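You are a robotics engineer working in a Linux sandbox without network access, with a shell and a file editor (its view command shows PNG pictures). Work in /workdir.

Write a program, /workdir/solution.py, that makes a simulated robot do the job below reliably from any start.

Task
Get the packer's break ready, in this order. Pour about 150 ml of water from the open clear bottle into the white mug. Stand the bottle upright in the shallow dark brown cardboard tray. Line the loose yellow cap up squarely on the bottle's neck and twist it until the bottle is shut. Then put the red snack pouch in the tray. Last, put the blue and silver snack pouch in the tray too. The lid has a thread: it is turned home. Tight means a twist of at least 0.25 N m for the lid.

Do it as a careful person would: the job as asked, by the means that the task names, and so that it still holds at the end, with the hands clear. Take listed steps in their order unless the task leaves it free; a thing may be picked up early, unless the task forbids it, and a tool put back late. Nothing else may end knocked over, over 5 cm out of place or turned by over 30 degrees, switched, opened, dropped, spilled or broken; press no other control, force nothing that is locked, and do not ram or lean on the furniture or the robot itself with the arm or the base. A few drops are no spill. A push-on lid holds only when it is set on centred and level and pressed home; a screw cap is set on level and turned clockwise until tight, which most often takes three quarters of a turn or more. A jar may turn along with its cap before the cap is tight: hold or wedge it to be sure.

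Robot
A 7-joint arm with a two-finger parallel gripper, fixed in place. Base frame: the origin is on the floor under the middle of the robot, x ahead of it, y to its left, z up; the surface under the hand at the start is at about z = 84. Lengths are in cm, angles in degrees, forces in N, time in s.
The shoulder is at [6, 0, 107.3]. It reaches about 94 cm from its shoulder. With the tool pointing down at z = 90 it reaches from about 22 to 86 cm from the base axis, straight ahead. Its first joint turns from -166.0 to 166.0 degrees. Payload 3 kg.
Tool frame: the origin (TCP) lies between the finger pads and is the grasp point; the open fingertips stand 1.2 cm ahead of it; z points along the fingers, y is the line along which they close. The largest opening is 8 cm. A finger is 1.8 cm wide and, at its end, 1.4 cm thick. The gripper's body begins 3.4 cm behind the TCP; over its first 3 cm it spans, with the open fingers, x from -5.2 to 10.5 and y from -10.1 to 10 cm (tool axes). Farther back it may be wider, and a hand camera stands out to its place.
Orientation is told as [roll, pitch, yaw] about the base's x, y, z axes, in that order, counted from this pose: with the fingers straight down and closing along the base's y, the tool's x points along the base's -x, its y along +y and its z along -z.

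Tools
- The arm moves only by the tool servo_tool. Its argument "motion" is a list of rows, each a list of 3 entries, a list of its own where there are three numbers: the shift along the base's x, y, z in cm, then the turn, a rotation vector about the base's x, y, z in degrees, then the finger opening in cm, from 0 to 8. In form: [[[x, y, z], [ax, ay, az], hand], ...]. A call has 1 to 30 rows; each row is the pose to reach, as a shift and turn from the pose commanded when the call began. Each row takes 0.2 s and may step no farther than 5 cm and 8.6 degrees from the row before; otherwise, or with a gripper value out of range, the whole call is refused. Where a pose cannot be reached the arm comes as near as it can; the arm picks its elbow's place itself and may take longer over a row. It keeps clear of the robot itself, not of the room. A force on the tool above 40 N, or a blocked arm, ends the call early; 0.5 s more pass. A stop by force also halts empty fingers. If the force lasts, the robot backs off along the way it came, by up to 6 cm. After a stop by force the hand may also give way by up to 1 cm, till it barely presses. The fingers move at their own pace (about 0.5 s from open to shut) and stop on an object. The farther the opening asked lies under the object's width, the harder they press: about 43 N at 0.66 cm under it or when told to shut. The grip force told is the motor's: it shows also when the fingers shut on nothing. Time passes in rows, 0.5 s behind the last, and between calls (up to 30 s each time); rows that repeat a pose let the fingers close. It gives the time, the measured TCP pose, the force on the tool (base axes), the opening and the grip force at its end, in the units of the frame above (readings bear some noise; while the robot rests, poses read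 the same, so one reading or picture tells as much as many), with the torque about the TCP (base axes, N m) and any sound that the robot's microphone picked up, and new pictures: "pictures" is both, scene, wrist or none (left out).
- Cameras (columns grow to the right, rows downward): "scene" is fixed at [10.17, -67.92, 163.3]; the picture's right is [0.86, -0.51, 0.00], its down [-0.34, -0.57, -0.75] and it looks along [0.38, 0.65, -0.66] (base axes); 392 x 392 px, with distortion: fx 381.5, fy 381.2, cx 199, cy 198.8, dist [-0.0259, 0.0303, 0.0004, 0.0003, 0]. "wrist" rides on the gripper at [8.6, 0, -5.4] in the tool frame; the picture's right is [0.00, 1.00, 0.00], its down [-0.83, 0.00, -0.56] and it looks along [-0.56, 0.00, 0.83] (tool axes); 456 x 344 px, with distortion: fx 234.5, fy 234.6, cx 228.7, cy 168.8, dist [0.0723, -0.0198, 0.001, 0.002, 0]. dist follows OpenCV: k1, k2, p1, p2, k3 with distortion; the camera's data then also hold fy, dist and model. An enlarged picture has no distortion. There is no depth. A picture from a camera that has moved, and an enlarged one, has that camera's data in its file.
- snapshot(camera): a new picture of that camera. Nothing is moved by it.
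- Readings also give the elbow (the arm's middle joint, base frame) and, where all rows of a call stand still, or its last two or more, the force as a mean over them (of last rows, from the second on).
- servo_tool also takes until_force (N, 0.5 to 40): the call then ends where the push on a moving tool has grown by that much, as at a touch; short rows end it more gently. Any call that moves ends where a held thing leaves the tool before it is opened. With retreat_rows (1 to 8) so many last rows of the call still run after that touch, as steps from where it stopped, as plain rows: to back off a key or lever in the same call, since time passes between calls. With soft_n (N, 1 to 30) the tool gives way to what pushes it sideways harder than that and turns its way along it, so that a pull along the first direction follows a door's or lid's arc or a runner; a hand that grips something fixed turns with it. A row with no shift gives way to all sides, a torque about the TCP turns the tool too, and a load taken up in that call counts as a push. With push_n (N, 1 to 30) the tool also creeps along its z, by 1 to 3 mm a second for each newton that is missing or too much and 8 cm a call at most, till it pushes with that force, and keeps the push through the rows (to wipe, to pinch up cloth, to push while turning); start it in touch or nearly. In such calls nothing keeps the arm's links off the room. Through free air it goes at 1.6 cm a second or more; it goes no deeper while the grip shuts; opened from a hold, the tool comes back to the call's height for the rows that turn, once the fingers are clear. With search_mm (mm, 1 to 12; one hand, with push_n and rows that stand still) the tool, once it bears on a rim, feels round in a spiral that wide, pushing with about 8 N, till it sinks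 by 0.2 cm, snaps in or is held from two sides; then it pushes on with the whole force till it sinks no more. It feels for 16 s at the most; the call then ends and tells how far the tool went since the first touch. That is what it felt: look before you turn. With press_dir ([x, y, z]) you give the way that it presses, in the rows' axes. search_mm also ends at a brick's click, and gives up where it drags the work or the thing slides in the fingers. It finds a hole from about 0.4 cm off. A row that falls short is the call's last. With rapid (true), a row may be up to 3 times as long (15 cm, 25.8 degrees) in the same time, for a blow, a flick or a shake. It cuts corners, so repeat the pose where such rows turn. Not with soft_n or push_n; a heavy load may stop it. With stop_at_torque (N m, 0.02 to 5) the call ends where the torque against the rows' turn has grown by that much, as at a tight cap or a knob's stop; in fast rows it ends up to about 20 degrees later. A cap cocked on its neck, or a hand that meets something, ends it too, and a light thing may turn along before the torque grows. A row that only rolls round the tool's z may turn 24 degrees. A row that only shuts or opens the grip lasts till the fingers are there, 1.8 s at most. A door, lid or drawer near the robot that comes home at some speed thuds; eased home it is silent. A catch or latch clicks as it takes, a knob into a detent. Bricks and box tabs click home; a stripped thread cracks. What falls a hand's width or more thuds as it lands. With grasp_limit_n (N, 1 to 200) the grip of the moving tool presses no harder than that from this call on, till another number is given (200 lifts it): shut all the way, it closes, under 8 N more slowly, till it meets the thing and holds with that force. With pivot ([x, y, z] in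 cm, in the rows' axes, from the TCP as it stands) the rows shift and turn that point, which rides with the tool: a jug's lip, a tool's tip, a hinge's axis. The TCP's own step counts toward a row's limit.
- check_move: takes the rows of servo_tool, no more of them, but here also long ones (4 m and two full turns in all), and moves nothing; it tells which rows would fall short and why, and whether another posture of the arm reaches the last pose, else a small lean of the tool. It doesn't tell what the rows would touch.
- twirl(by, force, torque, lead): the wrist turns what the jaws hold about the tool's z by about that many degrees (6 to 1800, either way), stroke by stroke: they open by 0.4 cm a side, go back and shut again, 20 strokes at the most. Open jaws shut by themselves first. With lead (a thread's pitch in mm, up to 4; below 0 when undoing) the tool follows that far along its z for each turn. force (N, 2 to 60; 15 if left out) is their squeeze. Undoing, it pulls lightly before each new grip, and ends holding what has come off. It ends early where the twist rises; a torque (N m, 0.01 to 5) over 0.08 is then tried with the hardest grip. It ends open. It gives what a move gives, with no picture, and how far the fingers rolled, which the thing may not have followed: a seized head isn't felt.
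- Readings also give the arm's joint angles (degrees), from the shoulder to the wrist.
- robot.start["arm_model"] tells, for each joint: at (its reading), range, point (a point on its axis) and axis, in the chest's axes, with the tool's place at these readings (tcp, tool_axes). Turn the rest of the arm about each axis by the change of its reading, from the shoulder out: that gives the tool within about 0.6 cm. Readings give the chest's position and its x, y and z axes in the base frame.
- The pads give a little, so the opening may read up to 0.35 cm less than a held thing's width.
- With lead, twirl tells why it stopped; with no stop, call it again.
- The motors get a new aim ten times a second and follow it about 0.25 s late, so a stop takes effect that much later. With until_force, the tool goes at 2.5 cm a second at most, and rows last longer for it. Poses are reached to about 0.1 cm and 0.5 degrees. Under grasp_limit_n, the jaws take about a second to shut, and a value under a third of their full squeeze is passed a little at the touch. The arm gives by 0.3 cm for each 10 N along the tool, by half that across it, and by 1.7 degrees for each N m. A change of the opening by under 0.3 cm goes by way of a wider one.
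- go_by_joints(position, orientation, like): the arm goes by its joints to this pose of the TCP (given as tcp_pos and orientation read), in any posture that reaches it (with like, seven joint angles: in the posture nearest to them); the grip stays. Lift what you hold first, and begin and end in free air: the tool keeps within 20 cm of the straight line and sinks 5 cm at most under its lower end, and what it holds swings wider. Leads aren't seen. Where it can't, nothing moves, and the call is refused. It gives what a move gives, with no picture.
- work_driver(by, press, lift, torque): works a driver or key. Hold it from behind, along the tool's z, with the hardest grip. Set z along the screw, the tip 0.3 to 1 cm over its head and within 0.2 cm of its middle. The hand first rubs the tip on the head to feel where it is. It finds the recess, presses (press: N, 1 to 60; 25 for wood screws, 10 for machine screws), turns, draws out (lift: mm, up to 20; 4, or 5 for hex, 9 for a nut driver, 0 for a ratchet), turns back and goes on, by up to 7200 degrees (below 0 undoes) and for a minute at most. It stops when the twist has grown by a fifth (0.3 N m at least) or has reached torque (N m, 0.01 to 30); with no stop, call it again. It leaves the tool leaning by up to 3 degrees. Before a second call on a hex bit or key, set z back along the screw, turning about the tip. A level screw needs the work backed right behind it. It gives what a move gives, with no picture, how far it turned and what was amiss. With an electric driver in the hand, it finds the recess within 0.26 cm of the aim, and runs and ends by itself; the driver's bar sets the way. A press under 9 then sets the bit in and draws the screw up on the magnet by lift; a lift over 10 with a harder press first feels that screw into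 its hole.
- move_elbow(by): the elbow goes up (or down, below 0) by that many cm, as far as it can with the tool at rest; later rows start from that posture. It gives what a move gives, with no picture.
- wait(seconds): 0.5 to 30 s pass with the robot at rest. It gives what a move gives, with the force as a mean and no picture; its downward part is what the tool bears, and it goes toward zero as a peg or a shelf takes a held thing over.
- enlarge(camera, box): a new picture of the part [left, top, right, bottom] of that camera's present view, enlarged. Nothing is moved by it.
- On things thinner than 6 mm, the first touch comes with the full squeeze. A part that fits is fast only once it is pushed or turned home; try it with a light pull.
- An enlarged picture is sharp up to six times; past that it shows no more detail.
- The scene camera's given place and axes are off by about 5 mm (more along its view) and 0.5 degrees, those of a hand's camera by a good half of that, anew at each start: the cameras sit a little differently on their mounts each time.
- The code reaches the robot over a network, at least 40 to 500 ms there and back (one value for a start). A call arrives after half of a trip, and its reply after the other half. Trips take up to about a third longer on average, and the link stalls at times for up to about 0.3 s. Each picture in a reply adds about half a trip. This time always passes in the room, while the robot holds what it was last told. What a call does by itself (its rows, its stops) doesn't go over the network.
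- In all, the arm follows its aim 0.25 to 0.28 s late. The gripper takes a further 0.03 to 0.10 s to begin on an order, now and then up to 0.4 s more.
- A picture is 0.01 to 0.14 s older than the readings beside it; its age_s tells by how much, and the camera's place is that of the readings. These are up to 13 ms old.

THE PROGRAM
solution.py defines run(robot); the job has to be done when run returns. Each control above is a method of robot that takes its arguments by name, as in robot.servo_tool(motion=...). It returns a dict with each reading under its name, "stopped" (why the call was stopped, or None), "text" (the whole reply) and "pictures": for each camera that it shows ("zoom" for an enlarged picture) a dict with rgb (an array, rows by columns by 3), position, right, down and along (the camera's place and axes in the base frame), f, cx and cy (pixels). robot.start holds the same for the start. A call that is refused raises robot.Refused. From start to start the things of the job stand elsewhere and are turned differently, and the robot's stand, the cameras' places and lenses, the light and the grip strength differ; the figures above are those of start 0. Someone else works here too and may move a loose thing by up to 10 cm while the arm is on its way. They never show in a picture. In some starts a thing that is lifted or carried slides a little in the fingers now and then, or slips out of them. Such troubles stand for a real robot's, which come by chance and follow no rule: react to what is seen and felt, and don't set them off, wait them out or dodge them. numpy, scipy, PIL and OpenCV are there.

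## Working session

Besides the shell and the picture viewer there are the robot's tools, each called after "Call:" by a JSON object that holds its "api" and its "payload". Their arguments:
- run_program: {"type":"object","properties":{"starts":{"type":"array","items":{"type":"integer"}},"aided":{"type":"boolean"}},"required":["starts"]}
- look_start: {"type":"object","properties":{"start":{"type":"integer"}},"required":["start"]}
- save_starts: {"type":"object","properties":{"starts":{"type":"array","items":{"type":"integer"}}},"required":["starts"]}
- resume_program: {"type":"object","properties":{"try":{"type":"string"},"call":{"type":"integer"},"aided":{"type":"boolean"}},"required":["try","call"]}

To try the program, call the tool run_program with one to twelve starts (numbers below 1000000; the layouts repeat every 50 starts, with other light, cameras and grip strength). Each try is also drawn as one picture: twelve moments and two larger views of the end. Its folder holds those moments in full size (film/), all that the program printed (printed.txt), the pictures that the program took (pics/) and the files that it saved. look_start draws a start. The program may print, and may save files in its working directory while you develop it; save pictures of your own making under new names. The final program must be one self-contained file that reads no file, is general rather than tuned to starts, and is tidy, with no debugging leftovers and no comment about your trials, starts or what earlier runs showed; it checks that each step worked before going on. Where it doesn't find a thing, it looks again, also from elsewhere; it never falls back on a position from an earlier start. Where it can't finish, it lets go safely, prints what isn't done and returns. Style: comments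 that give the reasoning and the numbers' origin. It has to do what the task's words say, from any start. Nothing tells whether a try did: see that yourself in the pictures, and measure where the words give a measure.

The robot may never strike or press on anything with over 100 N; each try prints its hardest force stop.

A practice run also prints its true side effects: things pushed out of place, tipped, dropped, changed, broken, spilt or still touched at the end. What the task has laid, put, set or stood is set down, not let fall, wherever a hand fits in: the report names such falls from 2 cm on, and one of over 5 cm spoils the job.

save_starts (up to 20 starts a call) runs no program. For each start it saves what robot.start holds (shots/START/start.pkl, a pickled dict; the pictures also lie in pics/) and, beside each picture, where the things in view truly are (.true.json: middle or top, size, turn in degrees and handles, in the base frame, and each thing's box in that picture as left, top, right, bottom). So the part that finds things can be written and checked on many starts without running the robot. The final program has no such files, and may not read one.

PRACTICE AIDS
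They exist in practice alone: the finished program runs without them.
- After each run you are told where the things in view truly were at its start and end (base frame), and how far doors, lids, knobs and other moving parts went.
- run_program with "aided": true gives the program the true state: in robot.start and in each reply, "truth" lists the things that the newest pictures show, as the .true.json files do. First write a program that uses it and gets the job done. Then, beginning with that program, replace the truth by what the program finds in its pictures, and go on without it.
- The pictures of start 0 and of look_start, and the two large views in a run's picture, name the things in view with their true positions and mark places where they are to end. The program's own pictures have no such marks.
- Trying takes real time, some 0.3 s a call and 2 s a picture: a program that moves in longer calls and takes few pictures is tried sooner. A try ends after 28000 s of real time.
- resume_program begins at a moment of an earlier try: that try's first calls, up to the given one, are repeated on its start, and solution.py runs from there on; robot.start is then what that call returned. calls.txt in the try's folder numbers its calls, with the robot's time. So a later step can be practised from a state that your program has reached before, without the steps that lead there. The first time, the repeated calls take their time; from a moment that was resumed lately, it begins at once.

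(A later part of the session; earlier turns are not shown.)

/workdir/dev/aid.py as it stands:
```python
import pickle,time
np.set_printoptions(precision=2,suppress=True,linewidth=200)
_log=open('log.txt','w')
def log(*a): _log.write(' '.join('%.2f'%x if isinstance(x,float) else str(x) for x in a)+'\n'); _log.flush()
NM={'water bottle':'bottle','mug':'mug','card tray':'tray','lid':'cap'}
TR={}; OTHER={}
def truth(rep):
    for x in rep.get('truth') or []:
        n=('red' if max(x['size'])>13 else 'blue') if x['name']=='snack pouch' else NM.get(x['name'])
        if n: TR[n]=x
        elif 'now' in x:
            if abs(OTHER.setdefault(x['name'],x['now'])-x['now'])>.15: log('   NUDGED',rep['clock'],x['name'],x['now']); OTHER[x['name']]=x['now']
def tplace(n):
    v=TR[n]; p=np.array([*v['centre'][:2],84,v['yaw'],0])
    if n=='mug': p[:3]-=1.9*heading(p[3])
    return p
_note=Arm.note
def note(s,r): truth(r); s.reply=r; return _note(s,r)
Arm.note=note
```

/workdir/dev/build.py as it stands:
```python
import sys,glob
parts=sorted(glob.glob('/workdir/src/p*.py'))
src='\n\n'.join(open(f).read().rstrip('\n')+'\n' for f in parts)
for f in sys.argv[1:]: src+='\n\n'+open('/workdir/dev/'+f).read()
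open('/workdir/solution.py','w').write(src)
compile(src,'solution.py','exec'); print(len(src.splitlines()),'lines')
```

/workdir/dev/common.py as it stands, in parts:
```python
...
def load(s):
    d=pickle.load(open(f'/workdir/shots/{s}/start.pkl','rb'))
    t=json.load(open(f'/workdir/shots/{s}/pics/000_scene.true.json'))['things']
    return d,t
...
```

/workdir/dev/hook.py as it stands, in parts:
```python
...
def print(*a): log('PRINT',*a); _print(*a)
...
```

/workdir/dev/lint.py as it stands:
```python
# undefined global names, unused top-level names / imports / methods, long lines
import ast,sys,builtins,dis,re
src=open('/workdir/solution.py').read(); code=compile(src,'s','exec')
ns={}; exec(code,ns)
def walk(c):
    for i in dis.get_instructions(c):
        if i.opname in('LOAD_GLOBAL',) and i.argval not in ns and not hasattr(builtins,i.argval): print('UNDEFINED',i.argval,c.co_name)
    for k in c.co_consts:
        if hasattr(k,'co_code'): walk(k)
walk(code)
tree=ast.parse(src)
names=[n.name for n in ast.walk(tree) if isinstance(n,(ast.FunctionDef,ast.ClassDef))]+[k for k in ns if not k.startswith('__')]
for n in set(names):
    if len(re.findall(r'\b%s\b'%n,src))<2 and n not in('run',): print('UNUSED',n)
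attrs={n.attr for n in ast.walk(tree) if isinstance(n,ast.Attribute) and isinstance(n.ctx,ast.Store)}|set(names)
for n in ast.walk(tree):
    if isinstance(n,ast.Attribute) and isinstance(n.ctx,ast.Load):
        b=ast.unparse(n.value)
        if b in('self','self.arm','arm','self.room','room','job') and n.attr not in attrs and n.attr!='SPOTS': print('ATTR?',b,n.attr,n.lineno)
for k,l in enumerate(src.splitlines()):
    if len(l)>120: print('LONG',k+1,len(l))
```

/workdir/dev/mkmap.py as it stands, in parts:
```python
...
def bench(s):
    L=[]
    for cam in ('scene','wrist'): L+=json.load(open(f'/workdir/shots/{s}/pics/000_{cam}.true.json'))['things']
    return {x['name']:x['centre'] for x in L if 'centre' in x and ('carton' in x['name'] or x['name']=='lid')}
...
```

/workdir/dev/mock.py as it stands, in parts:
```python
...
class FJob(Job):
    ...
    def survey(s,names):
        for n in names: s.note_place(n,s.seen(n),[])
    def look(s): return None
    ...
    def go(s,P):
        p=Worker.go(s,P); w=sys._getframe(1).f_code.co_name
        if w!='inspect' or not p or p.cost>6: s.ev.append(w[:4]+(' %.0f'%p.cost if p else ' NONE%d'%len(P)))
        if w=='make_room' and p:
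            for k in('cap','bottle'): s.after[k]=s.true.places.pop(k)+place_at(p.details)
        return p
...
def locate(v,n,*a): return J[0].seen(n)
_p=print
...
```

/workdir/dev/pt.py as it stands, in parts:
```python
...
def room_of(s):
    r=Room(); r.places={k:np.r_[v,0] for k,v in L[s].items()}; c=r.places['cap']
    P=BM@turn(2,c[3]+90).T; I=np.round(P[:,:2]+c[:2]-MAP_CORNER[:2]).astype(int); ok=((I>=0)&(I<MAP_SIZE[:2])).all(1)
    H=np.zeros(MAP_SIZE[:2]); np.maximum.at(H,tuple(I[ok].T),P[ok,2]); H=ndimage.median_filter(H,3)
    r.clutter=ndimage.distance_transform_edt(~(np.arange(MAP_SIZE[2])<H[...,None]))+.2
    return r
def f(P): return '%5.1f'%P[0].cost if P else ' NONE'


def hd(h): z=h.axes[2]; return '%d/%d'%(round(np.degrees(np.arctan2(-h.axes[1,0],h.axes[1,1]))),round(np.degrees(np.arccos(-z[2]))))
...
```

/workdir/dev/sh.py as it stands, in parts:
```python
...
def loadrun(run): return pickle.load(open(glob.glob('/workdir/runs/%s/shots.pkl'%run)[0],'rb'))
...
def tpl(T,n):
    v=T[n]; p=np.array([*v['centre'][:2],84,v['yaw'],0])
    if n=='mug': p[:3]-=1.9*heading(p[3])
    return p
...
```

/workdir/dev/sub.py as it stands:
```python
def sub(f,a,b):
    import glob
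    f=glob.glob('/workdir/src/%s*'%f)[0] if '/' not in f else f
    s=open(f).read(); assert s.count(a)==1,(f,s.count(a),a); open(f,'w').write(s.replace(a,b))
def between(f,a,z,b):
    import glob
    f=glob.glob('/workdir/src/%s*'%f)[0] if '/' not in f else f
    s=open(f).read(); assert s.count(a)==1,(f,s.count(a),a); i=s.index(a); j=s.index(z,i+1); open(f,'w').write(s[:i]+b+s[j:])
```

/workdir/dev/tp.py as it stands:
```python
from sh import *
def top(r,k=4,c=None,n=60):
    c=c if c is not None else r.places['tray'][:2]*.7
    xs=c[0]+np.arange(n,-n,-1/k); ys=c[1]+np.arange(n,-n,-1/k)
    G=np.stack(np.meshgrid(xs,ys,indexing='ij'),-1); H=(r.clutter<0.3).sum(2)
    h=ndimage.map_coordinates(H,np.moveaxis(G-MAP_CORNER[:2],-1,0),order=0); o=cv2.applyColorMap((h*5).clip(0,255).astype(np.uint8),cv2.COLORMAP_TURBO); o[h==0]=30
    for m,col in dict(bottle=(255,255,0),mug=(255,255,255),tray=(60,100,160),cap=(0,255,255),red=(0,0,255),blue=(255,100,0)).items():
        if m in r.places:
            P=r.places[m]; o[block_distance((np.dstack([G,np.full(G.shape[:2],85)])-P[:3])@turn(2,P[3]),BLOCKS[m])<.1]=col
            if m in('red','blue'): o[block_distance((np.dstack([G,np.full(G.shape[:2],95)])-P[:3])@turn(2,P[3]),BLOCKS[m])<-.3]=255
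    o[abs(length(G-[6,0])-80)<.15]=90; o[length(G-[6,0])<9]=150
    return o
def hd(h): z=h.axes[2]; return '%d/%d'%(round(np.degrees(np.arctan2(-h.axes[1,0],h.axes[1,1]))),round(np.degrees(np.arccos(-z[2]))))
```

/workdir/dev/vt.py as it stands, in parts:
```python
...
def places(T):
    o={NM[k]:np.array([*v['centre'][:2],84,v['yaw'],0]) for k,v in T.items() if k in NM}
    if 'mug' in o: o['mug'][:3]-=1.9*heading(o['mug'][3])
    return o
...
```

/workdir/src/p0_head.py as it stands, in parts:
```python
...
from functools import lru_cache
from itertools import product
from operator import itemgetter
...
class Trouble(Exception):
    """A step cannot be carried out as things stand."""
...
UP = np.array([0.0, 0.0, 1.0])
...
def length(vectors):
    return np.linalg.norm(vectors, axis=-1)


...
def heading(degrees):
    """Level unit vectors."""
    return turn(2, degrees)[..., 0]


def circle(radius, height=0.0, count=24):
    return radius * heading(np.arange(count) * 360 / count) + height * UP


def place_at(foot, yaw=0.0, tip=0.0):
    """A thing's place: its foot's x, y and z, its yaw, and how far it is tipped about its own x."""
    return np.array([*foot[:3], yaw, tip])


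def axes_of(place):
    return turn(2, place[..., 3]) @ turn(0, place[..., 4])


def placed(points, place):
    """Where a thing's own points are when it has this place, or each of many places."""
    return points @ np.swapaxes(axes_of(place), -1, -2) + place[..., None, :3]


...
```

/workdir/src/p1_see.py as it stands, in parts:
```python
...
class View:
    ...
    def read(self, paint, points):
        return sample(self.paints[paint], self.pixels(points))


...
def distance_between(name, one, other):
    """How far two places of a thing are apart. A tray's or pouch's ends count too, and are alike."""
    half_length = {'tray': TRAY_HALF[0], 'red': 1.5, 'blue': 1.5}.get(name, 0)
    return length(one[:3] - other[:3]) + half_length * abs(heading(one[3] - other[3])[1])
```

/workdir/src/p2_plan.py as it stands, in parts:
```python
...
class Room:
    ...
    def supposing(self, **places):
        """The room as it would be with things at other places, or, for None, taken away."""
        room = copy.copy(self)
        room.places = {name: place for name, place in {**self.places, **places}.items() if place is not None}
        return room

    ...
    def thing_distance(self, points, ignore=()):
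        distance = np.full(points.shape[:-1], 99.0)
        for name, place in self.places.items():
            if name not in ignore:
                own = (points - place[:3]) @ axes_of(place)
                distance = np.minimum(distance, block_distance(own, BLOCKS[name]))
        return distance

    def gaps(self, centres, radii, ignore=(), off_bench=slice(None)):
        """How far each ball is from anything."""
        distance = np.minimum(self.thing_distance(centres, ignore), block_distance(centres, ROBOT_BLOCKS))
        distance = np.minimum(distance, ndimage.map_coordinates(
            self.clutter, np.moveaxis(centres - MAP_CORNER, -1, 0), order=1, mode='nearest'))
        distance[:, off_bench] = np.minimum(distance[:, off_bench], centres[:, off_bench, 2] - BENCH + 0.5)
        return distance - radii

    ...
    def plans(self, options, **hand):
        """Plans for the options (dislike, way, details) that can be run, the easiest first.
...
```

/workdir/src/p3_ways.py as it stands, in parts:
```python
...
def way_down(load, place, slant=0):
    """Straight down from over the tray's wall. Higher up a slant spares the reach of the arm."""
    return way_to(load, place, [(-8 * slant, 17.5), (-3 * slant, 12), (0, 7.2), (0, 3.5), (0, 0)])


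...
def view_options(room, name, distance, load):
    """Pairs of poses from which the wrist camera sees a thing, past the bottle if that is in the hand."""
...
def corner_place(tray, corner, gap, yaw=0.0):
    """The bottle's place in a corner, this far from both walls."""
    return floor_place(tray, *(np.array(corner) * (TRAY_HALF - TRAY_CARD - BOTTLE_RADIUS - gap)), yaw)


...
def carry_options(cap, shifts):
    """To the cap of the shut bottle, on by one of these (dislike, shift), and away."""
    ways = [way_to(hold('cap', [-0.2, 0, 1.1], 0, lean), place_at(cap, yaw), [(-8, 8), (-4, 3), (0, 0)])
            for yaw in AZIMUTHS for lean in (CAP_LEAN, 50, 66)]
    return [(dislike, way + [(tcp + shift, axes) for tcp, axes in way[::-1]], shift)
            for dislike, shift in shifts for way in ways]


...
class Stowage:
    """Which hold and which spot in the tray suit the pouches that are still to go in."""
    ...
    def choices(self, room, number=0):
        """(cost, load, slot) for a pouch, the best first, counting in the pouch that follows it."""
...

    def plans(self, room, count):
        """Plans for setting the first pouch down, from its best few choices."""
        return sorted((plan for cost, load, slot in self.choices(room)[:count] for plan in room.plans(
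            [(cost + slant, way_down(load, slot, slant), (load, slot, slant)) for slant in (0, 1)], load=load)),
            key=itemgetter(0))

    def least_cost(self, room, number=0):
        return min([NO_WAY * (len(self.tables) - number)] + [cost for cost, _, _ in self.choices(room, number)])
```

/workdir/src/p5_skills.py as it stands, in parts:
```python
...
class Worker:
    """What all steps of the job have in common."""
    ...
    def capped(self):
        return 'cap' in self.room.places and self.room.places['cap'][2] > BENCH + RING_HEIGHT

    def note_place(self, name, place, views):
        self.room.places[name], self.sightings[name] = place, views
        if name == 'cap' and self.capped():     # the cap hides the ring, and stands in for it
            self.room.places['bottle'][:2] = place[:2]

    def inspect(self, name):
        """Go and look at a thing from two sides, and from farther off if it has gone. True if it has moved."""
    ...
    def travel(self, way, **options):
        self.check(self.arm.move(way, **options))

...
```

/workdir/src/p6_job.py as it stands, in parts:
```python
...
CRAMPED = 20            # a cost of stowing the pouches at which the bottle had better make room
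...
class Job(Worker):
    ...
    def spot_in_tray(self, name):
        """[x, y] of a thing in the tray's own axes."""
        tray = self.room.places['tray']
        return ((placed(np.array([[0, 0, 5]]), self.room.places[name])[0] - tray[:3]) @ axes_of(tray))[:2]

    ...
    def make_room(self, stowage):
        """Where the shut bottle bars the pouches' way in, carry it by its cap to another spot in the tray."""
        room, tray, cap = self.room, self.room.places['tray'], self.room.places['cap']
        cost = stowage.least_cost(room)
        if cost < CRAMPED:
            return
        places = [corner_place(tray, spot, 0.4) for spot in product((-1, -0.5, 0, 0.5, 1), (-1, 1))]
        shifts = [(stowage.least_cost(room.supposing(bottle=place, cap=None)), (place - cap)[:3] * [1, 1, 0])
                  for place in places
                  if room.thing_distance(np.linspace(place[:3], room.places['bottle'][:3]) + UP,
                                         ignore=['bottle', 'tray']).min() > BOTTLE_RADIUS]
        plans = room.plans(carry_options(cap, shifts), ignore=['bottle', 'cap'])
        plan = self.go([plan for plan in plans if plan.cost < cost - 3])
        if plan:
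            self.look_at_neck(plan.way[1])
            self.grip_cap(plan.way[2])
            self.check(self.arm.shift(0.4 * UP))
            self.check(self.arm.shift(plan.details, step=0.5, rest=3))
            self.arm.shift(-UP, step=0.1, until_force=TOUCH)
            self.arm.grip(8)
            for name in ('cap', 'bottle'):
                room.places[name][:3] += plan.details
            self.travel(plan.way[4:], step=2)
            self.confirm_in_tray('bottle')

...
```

View /workdir/dev/t.png

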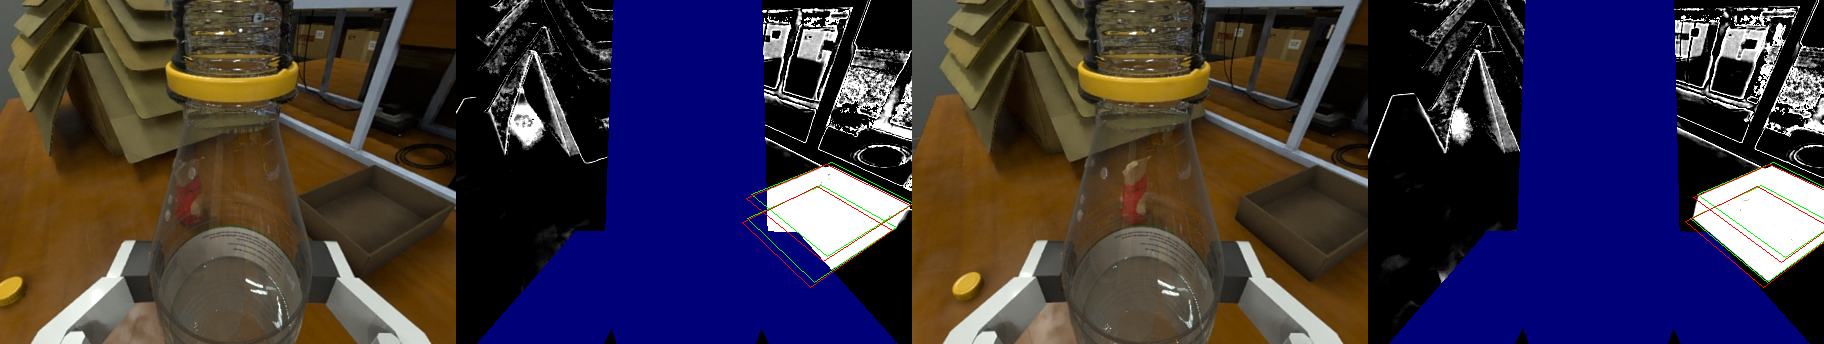

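```bash
cd /workdir/dev; cat > t29.py <<'E'
from sh import *
for run in sorted(glob.glob('/workdir/runs/0[12]*/shots.pkl')):
    r=run.split('/')[-2]
    try: D=loadrun(r)
    except Exception as e: continue
    last={}; held=set(); out=[]
    for i,s in enumerate(D['shots']):
        if s['load']: held.add(s['load'][0])
        for n,t in s['T'].items():
            c=np.array(t['centre'])
            if n in last and n not in held and length(c-last[n])>1.5: out.append('%s#%d %.1f'%(n,i,length(c-last[n])))
            last[n]=c
    print(r,len(D['shots']),out)
E
python3 t29.py; ls ../runs/023_start109; cat ../runs/023_start109/printed.txt
```

```text
016_start0 27 []
016_start30 29 []
017_start0 45 []
017_start10 75 []
017_start2 66 ['tray#56 4.6']
017_start30 124 ['red#23 9.4']
019_start0 100 []
019_start10 89 []
019_start2 131 []
019_start30 75 []
021_start13 75 []
021_start15 67 []
021_start25 72 []
021_start7 75 ['blue#65 36.0']
022_start1 71 []
022_start31 63 []
022_start8 62 []
022_start9 93 []
023_start109 86 []
023_start119 83 ['red#47 3.1', 'red#63 36.6']
023_start121 78 ['blue#68 46.8']
023_start127 124 ['blue#92 46.3']
023_start132 89 ['bottle#18 3.4', 'blue#73 18.9']
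023_start136 83 ['red#50 2.1', 'red#63 47.4']
calls.txt
film
film.png
log.txt
pics
printed.txt
shots.pkl
solution.py
Trouble: the hand met something short of the red
Trouble: no clear way to a free spot in the tray
The break is ready.
```

```bash
cd /workdir/dev; sed -n 1,30p common.py | cut -c1-200; sed -n 1,25p pt.py | cut -c1-220
```

```text
import pickle,json,numpy as np,cv2
def load(s):
    d=pickle.load(open(f'/workdir/shots/{s}/start.pkl','rb'))
    t=json.load(open(f'/workdir/shots/{s}/pics/000_scene.true.json'))['things']
    return d,t
def truth(s):
    o={}
    for cam in ('scene','wrist'):
        for x in json.load(open(f'/workdir/shots/{s}/pics/000_{cam}.true.json'))['things']:
            n=x['name']
            if n=='snack pouch': n='red' if x['size'][2]>13 else 'blue'
            o[n]=x
    return o
import glob,os
def pic(f):
    j=json.load(open(f[:-4]+'.json')); d={k:(np.array(v,float) if isinstance(v,list) else v) for k,v in j.items()}
    d['rgb']=cv2.imread(f)[...,::-1].copy(); d['file']=f; return d
def pics(run,cam='wrist'): return [pic(f) for f in sorted(glob.glob(f'/workdir/runs/{run}/pics/*_{cam}.png'))]
import sys,time,pickle
exec(''.join(open('/workdir/src/'+f).read() for f in ('p0_head.py','p1_see.py','p2_plan.py','p3_ways.py')))
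np.set_printoptions(precision=1,suppress=True,linewidth=170)
L=pickle.load(open('/workdir/dev/lay.pkl','rb')); BM=np.load('/workdir/dev/benchmap.npy')
def room_of(s):
    r=Room(); r.places={k:np.r_[v,0] for k,v in L[s].items()}; c=r.places['cap']
    P=BM@turn(2,c[3]+90).T; I=np.round(P[:,:2]+c[:2]-MAP_CORNER[:2]).astype(int); ok=((I>=0)&(I<MAP_SIZE[:2])).all(1)
    H=np.zeros(MAP_SIZE[:2]); np.maximum.at(H,tuple(I[ok].T),P[ok,2]); H=ndimage.median_filter(H,3)
    r.clutter=ndimage.distance_transform_edt(~(np.arange(MAP_SIZE[2])<H[...,None]))+.2
    return r
def f(P): return '%5.1f'%P[0].cost if P else ' NONE'


def hd(h): z=h.axes[2]; return '%d/%d'%(round(np.degrees(np.arctan2(-h.axes[1,0],h.axes[1,1]))),round(np.degrees(np.arccos(-z[2]))))
if __name__=='__main__':
  for s in map(int,sys.argv[1:]) if sys.argv[1:] else range(40):
    r=room_of(s); P=r.places; o=[]; t0=time.time(); BH=BOTTLE_HOLDS[0][1]; r=r.supposing(bottle=None)
    S=Stowage(r.supposing(cap=None),['red','blue']); o.append('%d,%d %.0fs'%(len(S.tables[0]),len(S.tables[1]),time.time()-t0))
    for c in [(1,1),(1,-1),(-1,1),(-1,-1)]:
        A=r.plans(stand_options(BH,P['tray'],{c:0}),load=BH)
        r2=r.supposing(bottle=corner_place(P['tray'],c,0),cap=None)
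        B=r2.plans(screw_options(CAP_HOLD,r2.places['bottle']),ignore=['bottle'])
        t='[%4.1f'%(A[0].cost+B[0].cost) if A and B else '[--'
        if A and B:
            C=S.choices(r2)
```

```bash
cd /workdir/dev; cat > t29.py <<'E'
from sh import *
L=pickle.load(open('lay.pkl','rb'))
for run in sorted(glob.glob('/workdir/runs/0[12]*/shots.pkl')):
    r=run.split('/')[-2]; D=loadrun(r); n=int(r.split('start')[1])%50
    o=[]
    for i in (0,14):
        T=D['shots'][i]['T']; o+=['%s#%d %.1f'%(k,i,length(tpl(T,k)[:2]-L[n][k][:2])) for k in T if k in L[n] and length(tpl(T,k)[:2]-L[n][k][:2])>1]
    print(r,o)
E
python3 t29.py
```

```text
016_start0 []
016_start30 []
017_start0 []
017_start10 []
017_start2 []
017_start30 []
019_start0 []
019_start10 []
019_start2 []
019_start30 []
021_start13 []
021_start15 []
021_start25 []
021_start7 []
022_start1 []
022_start31 []
022_start8 []
022_start9 []
023_start109 []
023_start119 []
023_start121 []
023_start127 ['cap#0 1.4', 'cap#14 1.4']
023_start132 []
023_start136 []
```

```bash
cd /workdir/dev; python3 - <<'E'
from sub import *
between('p5','    def inspect(self, name):','    def still_there','''    def inspect(self, name, twice=True):
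        """Go and look at a thing from two sides, and from farther off if it has gone. True if it has moved."""
        name = 'cap' if name == 'bottle' and self.capped() else name
        old = self.room.places[name]
        # The tray needs more distance to fit the picture, and a carried bottle to clear the bench.
        nearest = 24 + 6 * (name == 'tray') + 9 * bool(self.load)
        for distance, reach in ((nearest, 13), (nearest + 10, 20), (nearest + 20, 35)):
            plan = self.go(self.room.plans(view_options(self.room, name, distance, self.load), load=self.load))
            if plan:
                views = [self.look()]
                self.travel(plan.way[1:], rest=2)
                views.append(self.look())
                place = locate(views, name, old, reach)
                if place is not None:
                    shift = distance_between(name, place, old)
                    moved = shift > distance / 22   # more than the camera errs by
                    if moved or not self.load:      # a glance past the bottle is the less exact
                        self.note_place(name, place, views)
                    if shift > 4 and twice:         # it was at the edge of these pictures
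                        self.inspect(name, twice=False)
                    return moved
        if self.load:
            raise Trouble(f'the {name} is no longer to be seen')
        self.survey([name])
        return True

''')
E
(python3 mock.py 10 3 20 35 > m1.txt 2>&1 &  python3 mock.py 10 39 13 36 > m2.txt 2>&1; wait); cat m1.txt m2.txt
```

```text
 3 mug t0 0 8 t0 1 t19 s18 !Trouble: no spot in the tray can be reached !Trouble: no spot in the tray can be reached !Trouble: no spot in the tray can be reached !Trouble: no spot in the tray can be reached !Trouble: no spot in the tray  h63 90s
20 cap t0 1 12 t1 3 t22 s21 t26 s22 h39 50s [tighten>turn_cap:MISS 1.3#0] [tighten>turn_cap:joint -0.0#3] [screw_cap>tighten:MISS 1.6#0] [screw_cap>tighten:joint -0.0#3] [screw_cap:joint -0.0#3]
35 mug t1 1 19 t0 11 t11 s9 t11 s9 h40 55s [screw_cap>tighten:MISS 0.7#0]
39 red t0 1 9 t0 2 t16 s13 t18 s9 h30 53s [tighten>turn_cap:joint -0.0#3] [screw_cap>tighten:MISS 0.5#0] [screw_cap>tighten:joint -0.0#3] [screw_cap:joint -0.0#3] [stow>take:mug 0.4#1]
13 bottle t0 1 11 t0 2 t20 s19 t6 put_ 22 t21 s8 h38 42s [stow>take:clutter -1.0#32]
36 red t1 0 12 t0 2 make NONE0 t31 put_ 29 t27 s15 t13 s11 h46 87s [take>close_in:clutter -0.1#4] [stow>take:clutter -0.2#4]
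```

```bash
cd /workdir/dev; cat > t30.py <<'E'
import sys; sys.argv=['x','10','3']
exec(open('mock.py').read().replace("if __name__=='__main__':","if True:"))
import pickle; pickle.dump(J[0].room.places,open('/tmp/m3.pkl','wb')); _p(J[0].room.places,J[0].spot_in_tray('bottle'),J[0].spot_in_tray('red'))
from tp import top
cv2.imwrite('t.png',top(J[0].room,k=6,n=50))
E
python3 t30.py
```

```text
 3 mug t0 0 8 t0 1 t19 s18 !Trouble: no spot in the tray can be reached !Trouble: no spot in the tray can be reached !Trouble: no spot in the tray can be reached !Trouble: no spot in the tray can be reached !Trouble: no spot in the tray  h63 96s
{'mug': array([47.2, -5.5, 84. , -8.7,  0. ]), 'tray': array([81.1, 11.2, 84. , 39. ,  0. ]), 'blue': array([ 34.7, -16.3,  84. , 262.9,   0. ]), 'bottle': array([74.2,  9.3, 84.4, -3.4,  0. ]), 'cap': array([ 74.2,   9.3, 104.9,   0.3,   0. ]), 'red': array([ 81.8,  15.8,  84.4, 198.6,   0. ])} [-6.6  2.9] [3.4 3.2]
```

View /workdir/dev/t.png

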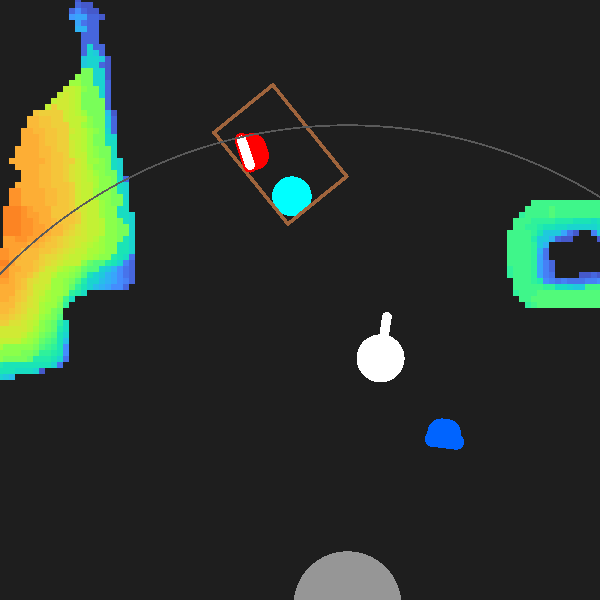

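```bash
cd /workdir/dev; cat > t30.py <<'E'
exec(open('pt.py').read().split("if __name__")[0])
r=room_of(3); r.places=pickle.load(open('/tmp/m3.pkl','rb')); tray=r.places['tray']
S=Stowage(r,['blue']); print([(hd(l),round(c.min(),1)) for l,c in S.tables[0]])
own=lambda p:((p[:3]-tray[:3])@axes_of(tray))[:2]
for c,l,s in S.choices(r)[:10]: print(round(c,1),hd(l),own(s),s[3])
print(len(S.plans(r,8)),len(S.plans(r,30)))
cap=r.places['cap']
for spot in product((-1,-.5,0,.5,1),(-1,1)):
    p=corner_place(tray,spot,.4); d=r.thing_distance(np.linspace(p[:3],r.places['bottle'][:3])+UP,ignore=['bottle','tray']).min()
    P=r.plans(carry_options(cap,[(0,(p-cap)[:3]*[1,1,0])]),ignore=['bottle','cap'])
    print(spot,round(d,1),round(S.least_cost(r.supposing(bottle=p,cap=None)),1),f(P))
E
python3 t30.py
```

```text
[('90/20', np.float64(0.7)), ('90/38', np.float64(0.7)), ('90/0', np.float64(1.2)), ('-90/0', np.float64(1.3)), ('100/38', np.float64(1.7)), ('80/20', np.float64(1.7)), ('100/20', np.float64(1.7)), ('-90/20', np.float64(1.7)), ('90/55', np.float64(1.7)), ('80/38', np.float64(1.8)), ('-90/40', np.float64(1.8)), ('100/0', np.float64(2.2)), ('80/0', np.float64(2.2)), ('-100/0', np.float64(2.3)), ('-80/0', np.float64(2.3)), ('100/55', np.float64(2.4)), ('-90/0', np.float64(12.1)), ('-90/20', np.float64(12.2)), ('-90/38', np.float64(12.4)), ('-90/55', np.float64(12.6)), ('-90/72', np.float64(12.8)), ('90/0', np.float64(12.1)), ('90/20', np.float64(12.3)), ('90/38', np.float64(12.4)), ('90/55', np.float64(12.6)), ('90/72', np.float64(12.8))]
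10.2 90/0 [ 0.  -2.9] 53.976945123132644
10.9 100/0 [ 0.  -2.9] 38.976945123132644
12.6 80/0 [ 0.  -2.9] 68.97694512313265
15.4 -90/0 [ 2.  -2.9] -126.02305487686735
17.6 100/0 [ 2.  -2.9] 38.976945123132644
18.0 -100/0 [ 2.  -2.9] -111.02305487686735
20.3 -90/20 [-2.  -2.9] 23.976945123132644
24.6 -90/40 [-6.  -2.9] 203.97694512313265
27.1 80/20 [-2.  -2.9] -141.02305487686735
32.4 -90/55 [-6.  -2.9] 8.976945123132644
0 27
(-1, -1) 6.9 39.1   0.0
(-1, 1) 6.3 14.2   0.0
(-0.5, -1) 5.7 9.9   0.1
(-0.5, 1) 3.3 9.1   0.0
(0, -1) 4.0 5.4   0.3
(0, 1) 0.4 5.9   0.1
(0.5, -1) 2.7 3.7   0.8
(0.5, 1) -1.0 4.3   0.3
(1, -1) 1.9 3.5   2.1
(1, 1) -1.0 3.5   1.0
```

```bash
cd /workdir/dev; python3 - <<'E'
from sub import *
between('p3','    def plans(self, room, count):','    def least_cost','''    def workable(self, room):
        """(cost, plans) for those choices for the first pouch to which there is a way down."""
        for cost, load, slot in self.choices(room):
            plans = room.plans([(cost + slant, way_down(load, slot, slant), (load, slot, slant)) for slant in (0, 1)],
                               load=load)
            if plans:
                yield cost, plans

    def plans(self, room, count):
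        """Plans for setting the first pouch down, from its best few choices."""
        return sorted((plan for _, plans in islice(self.workable(room), count) for plan in plans), key=itemgetter(0))

''')
sub('p0','import product','import islice, product')
sub('p6','''        cost = stowage.least_cost(room)
        if cost < CRAMPED''','''        cost, _ = next(stowage.workable(room), (np.inf, None))
        if cost < CRAMPED''')
E
cd ..; grep -h -B3 -A6 "not in the fingers" runs/02[1-3]*/log.txt | sed 's/  */ /g' | cut -c1-190
```

```text
<0.84 #44><0.75 #44> 429 still_there(red) -> True [ 65.15 67.84 84. 258.54 0. ] ERR -0.15 -0.16 3 
<0.86 #45><0.78 #45> 432 still_there(red) -> True [ 65.32 67.66 84. 250.72 0. ] ERR 0.02 -0.34 -4 
<0.87 #46><0.66 #46> 434 still_there(red) -> True [ 65.36 67.75 84. 252.47 0. ] ERR -0.94 -0.15 15 
PRINT Trouble: the red is not in the fingers
 SHORT 443.80 [ 64.3 67.72 110.29] [ 64.44 67.89 112.98] [ 63.7 66.7 -28.6 28.7 -21.7 55. -115.2]
 444 let_go() -> None 
~ 448 go([105]) -> Plan(0.2 None q[ 71 39 -36 80 -30 43 -100]) 
<tra 0.79 #48> 449 inspect(tray) -> False [73.23 47.98 84. 47.63 0. ] ERR -0.07 -0.22 0 
~ 453 go([147]) -> Plan(1.0 None q[ 53 20 -13 87 -47 52 -101]) 
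<cap 0.59 #50> 454 inspect(bottle) -> False [71.52 41.44 84.4 0. 0. ] ERR 0.12 -0.16 0 
--
<0.65 #50> 510 still_there(cap) -> True [27.28 41.77 84. 0. 0. ] ERR -0.02 0.07 0 
<0.76 #51> 513 still_there(cap) -> True [27.25 41.75 84. 0. 0. ] ERR -0.05 0.05 0 
 STOP 522.80 [23.97 47.62 97.29] stopped in row 9: the held thing left the tool; the commanded pose is now the measured one
PRINT Trouble: the cap is not in the fingers
 528 let_go() -> None 
~~ 534 go([103]) -> Plan(1.8 None q[ 55 49 -36 61 -1 51 -130]) 
<tra 0.70 #53> 537 inspect(tray) -> False [78.92 40.84 84. 5.72 0. ] ERR 0.12 -0.16 0 
~~ 546 go([283]) -> Plan(0.1 None q[ 62 27 -10 96 32 100 30]) 
<cap 0.69 #55> 548 inspect(cap) -> True [25.76 42.73 84. 0. 0. ] ERR -0.24 -0.27 0 
~~ 556 go([156]) -> Plan(0.1 None q[ 25 28 25 76 -63 74 -88]) 
--
 914 take(blue,[56]) -> None w5.95 sq11 foot[67.13 -4.94 96. ] blue[67.0, -3.1, 101.5] y18 t0 
~ SOUND 919.20 heard thud
~ POSTURE 919.20 [ 25. 23. 13. 87. -43. 51. -111.] [ 26. 23. 13. 86. -43. 52. -110.] the held thing left the tool; the commanded pose is now the measured one
PRINT Trouble: the blue is not in the fingers
 923 let_go() -> None 
~ 926 go([103]) -> Plan(4.1 None q[ 35 33 3 81 -59 47 -93]) 
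<tra 0.67 #93> 929 inspect(tray) -> False [79.03 40.87 84. 6.28 0. ] ERR 0.23 -0.03 1 
~ 935 go([56]) -> Plan(1.2 None q[ 22 35 12 67 -47 41 -124]) 
<cap 0.61 #95> 938 inspect(bottle) -> False [85.08 39.06 84.4 0. 0. ] ERR 0.18 -0.14 0 
~ 942 go([104]) -> Plan(0.2 None q[ 36 32 -5 91 -62 25 -97]) 
--
<0.58 #16> 76 still_there(bottle) -> True [40.82 19.66 84. 0. 0. ] ERR -0.08 0.06 0 
<0.83 #17> 78 still_there(bottle) -> True [40.85 19.68 84. 0. 0. ] ERR -0.05 0.08 0 
 STOP 84.40 [ 45.53 11.19 104.9 ] stopped in row 9: the held thing left the tool; the commanded pose is now the measured one
PRINT Trouble: the bottle is not in the fingers
 88 let_go() -> None 
~ 92 go([345]) -> Plan(0.0 None q[-24 14 -19 105 47 91 50]) 
<mug 0.84 #19> 94 inspect(mug) -> False [ 57.41 -20.07 84. 183.22 0. ] ERR -0.18 -0.07 -2 
~ 99 go([339]) -> Plan(0.1 None q[ 34 -23 -39 128 33 87 67]) 
<bot 1.17 #21> 101 inspect(bottle) -> True [42.52 16.47 84. 0. 0. ] ERR -0.08 -0.13 0 
~ 106 go([65]) -> Plan(0.1 (bottle:180/90,120) q[-12 7 -2 123 59 122 41]) 
--
 699 take(blue,[85]) -> None w6.01 sq10 foot[ 73.69 -40.7 96.04] blue[73.8, -40.8, 101.6] y111 t0 
 SOUND 703.40 heard thud
~ POSTURE 703.40 [ 3. 9. -16. 86. -10. 70. 41.] [ -1. 10. -14. 87. -9. 67. 35.] the held thing left the tool; the commanded pose is now the measured one
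PRINT Trouble: the blue is not in the fingers
 707 let_go() -> None 
~~ 714 go([108]) -> Plan(1.4 None q[ 29 28 0 89 -59 38 -96]) 
<tra 0.76 #74> 716 inspect(tray) -> False [82.05 31.45 84. 43.26 0. ] ERR -0.15 -0.15 0 
~ 720 go([148]) -> Plan(1.0 None q[ 40 21 -14 85 -46 54 -100]) 
<cap 0.69 #76> 722 inspect(bottle) -> False [79.73 25.04 84.4 0. 0. ] ERR 0.03 -0.16 0 
~ 726 go([28]) -> Plan(0.7 None q[ 18 45 22 72 -73 49 -92]) 
```

```bash
cd /workdir; grep -h -B7 -A10 "Trouble" runs/023_start121/log.txt | sed 's/  */ /g' | cut -c1-190 | head -40;  grep -h Trouble runs/023_start*/printed.txt
```

```text
~~ 433 go([248]) -> Plan(0.1 None q[ 84 10 -27 121 -67 40 -72]) 
<red 0.80 #45> 435 inspect(red) -> False [49.49 48.88 84. 43.39 0. ] ERR -0.21 0.08 0 cpu3
 435 make_room(<<run_path>.Stowage object at 0x7f909ebbbb10>) -> None 
~~ 455 go([45]) -> Plan(21.8 (red:-90/55,0) q[ 36 25 -12 84 56 94 64]) 
<0.84 #46><0.79 #46> 457 still_there(red) -> True [49.72 48.84 84. 40.89 0. ] ERR 0.02 0.04 -3 
<0.87 #47><0.78 #47> 460 still_there(red) -> True [49.72 48.82 84. 41.01 0. ] ERR 0.02 0.02 -2 
<0.70 #48><0.75 #48> 462 still_there(red) -> True [49.75 48.82 84. 40.54 0. ] ERR 0.15 0.22 -6 tilt1 
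PRINT Trouble: the hand met something short of the red
 467 let_go() -> None 
~ 470 go([97]) -> Plan(2.1 None q[43 29 -5 93 93 33 71]) 
<tra 0.76 #50> 472 inspect(tray) -> False [ 67.36 61.54 84. 119.17 0. ] ERR 0.26 -0.06 0 
~~ 481 go([82]) -> Plan(1.1 None q[ 71 34 -22 71 -29 41 -123]) 
<cap 0.66 #52> 483 inspect(bottle) -> False [61.72 65.52 84.4 0. 0. ] ERR 0.22 -0.08 0 
~ 487 go([249]) -> Plan(0.1 None q[ 84 10 -27 122 -67 40 -72]) 
<red 0.82 #54> 488 inspect(red) -> False [49.52 48.71 84. 42.41 0. ] ERR 0.02 0.21 -7 cpu3
 488 make_room(<<run_path>.Stowage object at 0x7f909ebbbb10>) -> None 
~~ 508 go([40]) -> Plan(21.4 (red:-90/55,0) q[ 37 24 -12 85 56 94 64]) 
<0.84 #55><0.80 #55> 509 still_there(red) -> True [49.53 48.69 84. 43.41 0. ] ERR 0.03 0.19 -6 
Trouble: the hand met something short of the red
Trouble: no clear way to a free spot in the tray
Trouble: the red is not in the fingers
Trouble: the hand met something short of the red
Trouble: the cap does not go over the neck
Trouble: the fingers did not meet the bench beside the cap
Trouble: the cap is not in the fingers
Trouble: the blue is not in the fingers
Trouble: no clear way to the blue
Trouble: the bottle is not in the fingers
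Trouble: the hand met something short of the red
Trouble: the blue is not in the fingers
Trouble: no clear way to the red
```

```bash
cd /workdir/dev; cat > inj.py <<'E'
import os,re
_st=re.findall(r'start(\d+)',os.getcwd()); log('cwd',os.getcwd())
INJ=None
def _inj(job):
    global INJ
    if INJ is None:
        t=job.robot.start['tcp_pos']; k=int(abs(t[0]*100+t[1]*100))%3
        INJ=set([['bottle','tray'],['mug','cap'],['red','blue']][k]); log('INJ',INJ)
    return INJ
_rng=np.random.default_rng(int(time.time()))
def _shift(job,name):
    r=job.room
    for _ in range(100):
        d=place_at(_rng.uniform(3,10)*heading(_rng.uniform(0,360)),_rng.uniform(-15,15)); P=placed(circle(1,5)*([10.5,7,1] if name=='tray' else [4,4,1]),r.places[name]+d)
        if r.gaps(P[None],0,[name]).min()>3 and length((r.places[name]+d)[:2]-[6,0])<88: break
    log('   SHORT-INJECT',name,d); r.places[name]=r.places[name]+d; job.sightings[name]=[]; return d
_take=Worker.take
def take(s,name,holds):
    if name in _inj(s): INJ.remove(name); _shift(s,name)
    return _take(s,name,holds)
Worker.take=take
_sp=Worker.scene_place
def scene_place(s,name):
    r=_sp(s,name)
    if name in _inj(s) and r is not None: INJ.remove(name); r=r+_shift(s,name)
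    return r
Worker.scene_place=scene_place
E
cd ..; python3 dev/build.py; python3 dev/lint.py; python3 dev/build.py aid.py hook.py inj.py
```

```text
1661 lines
1790 lines
```

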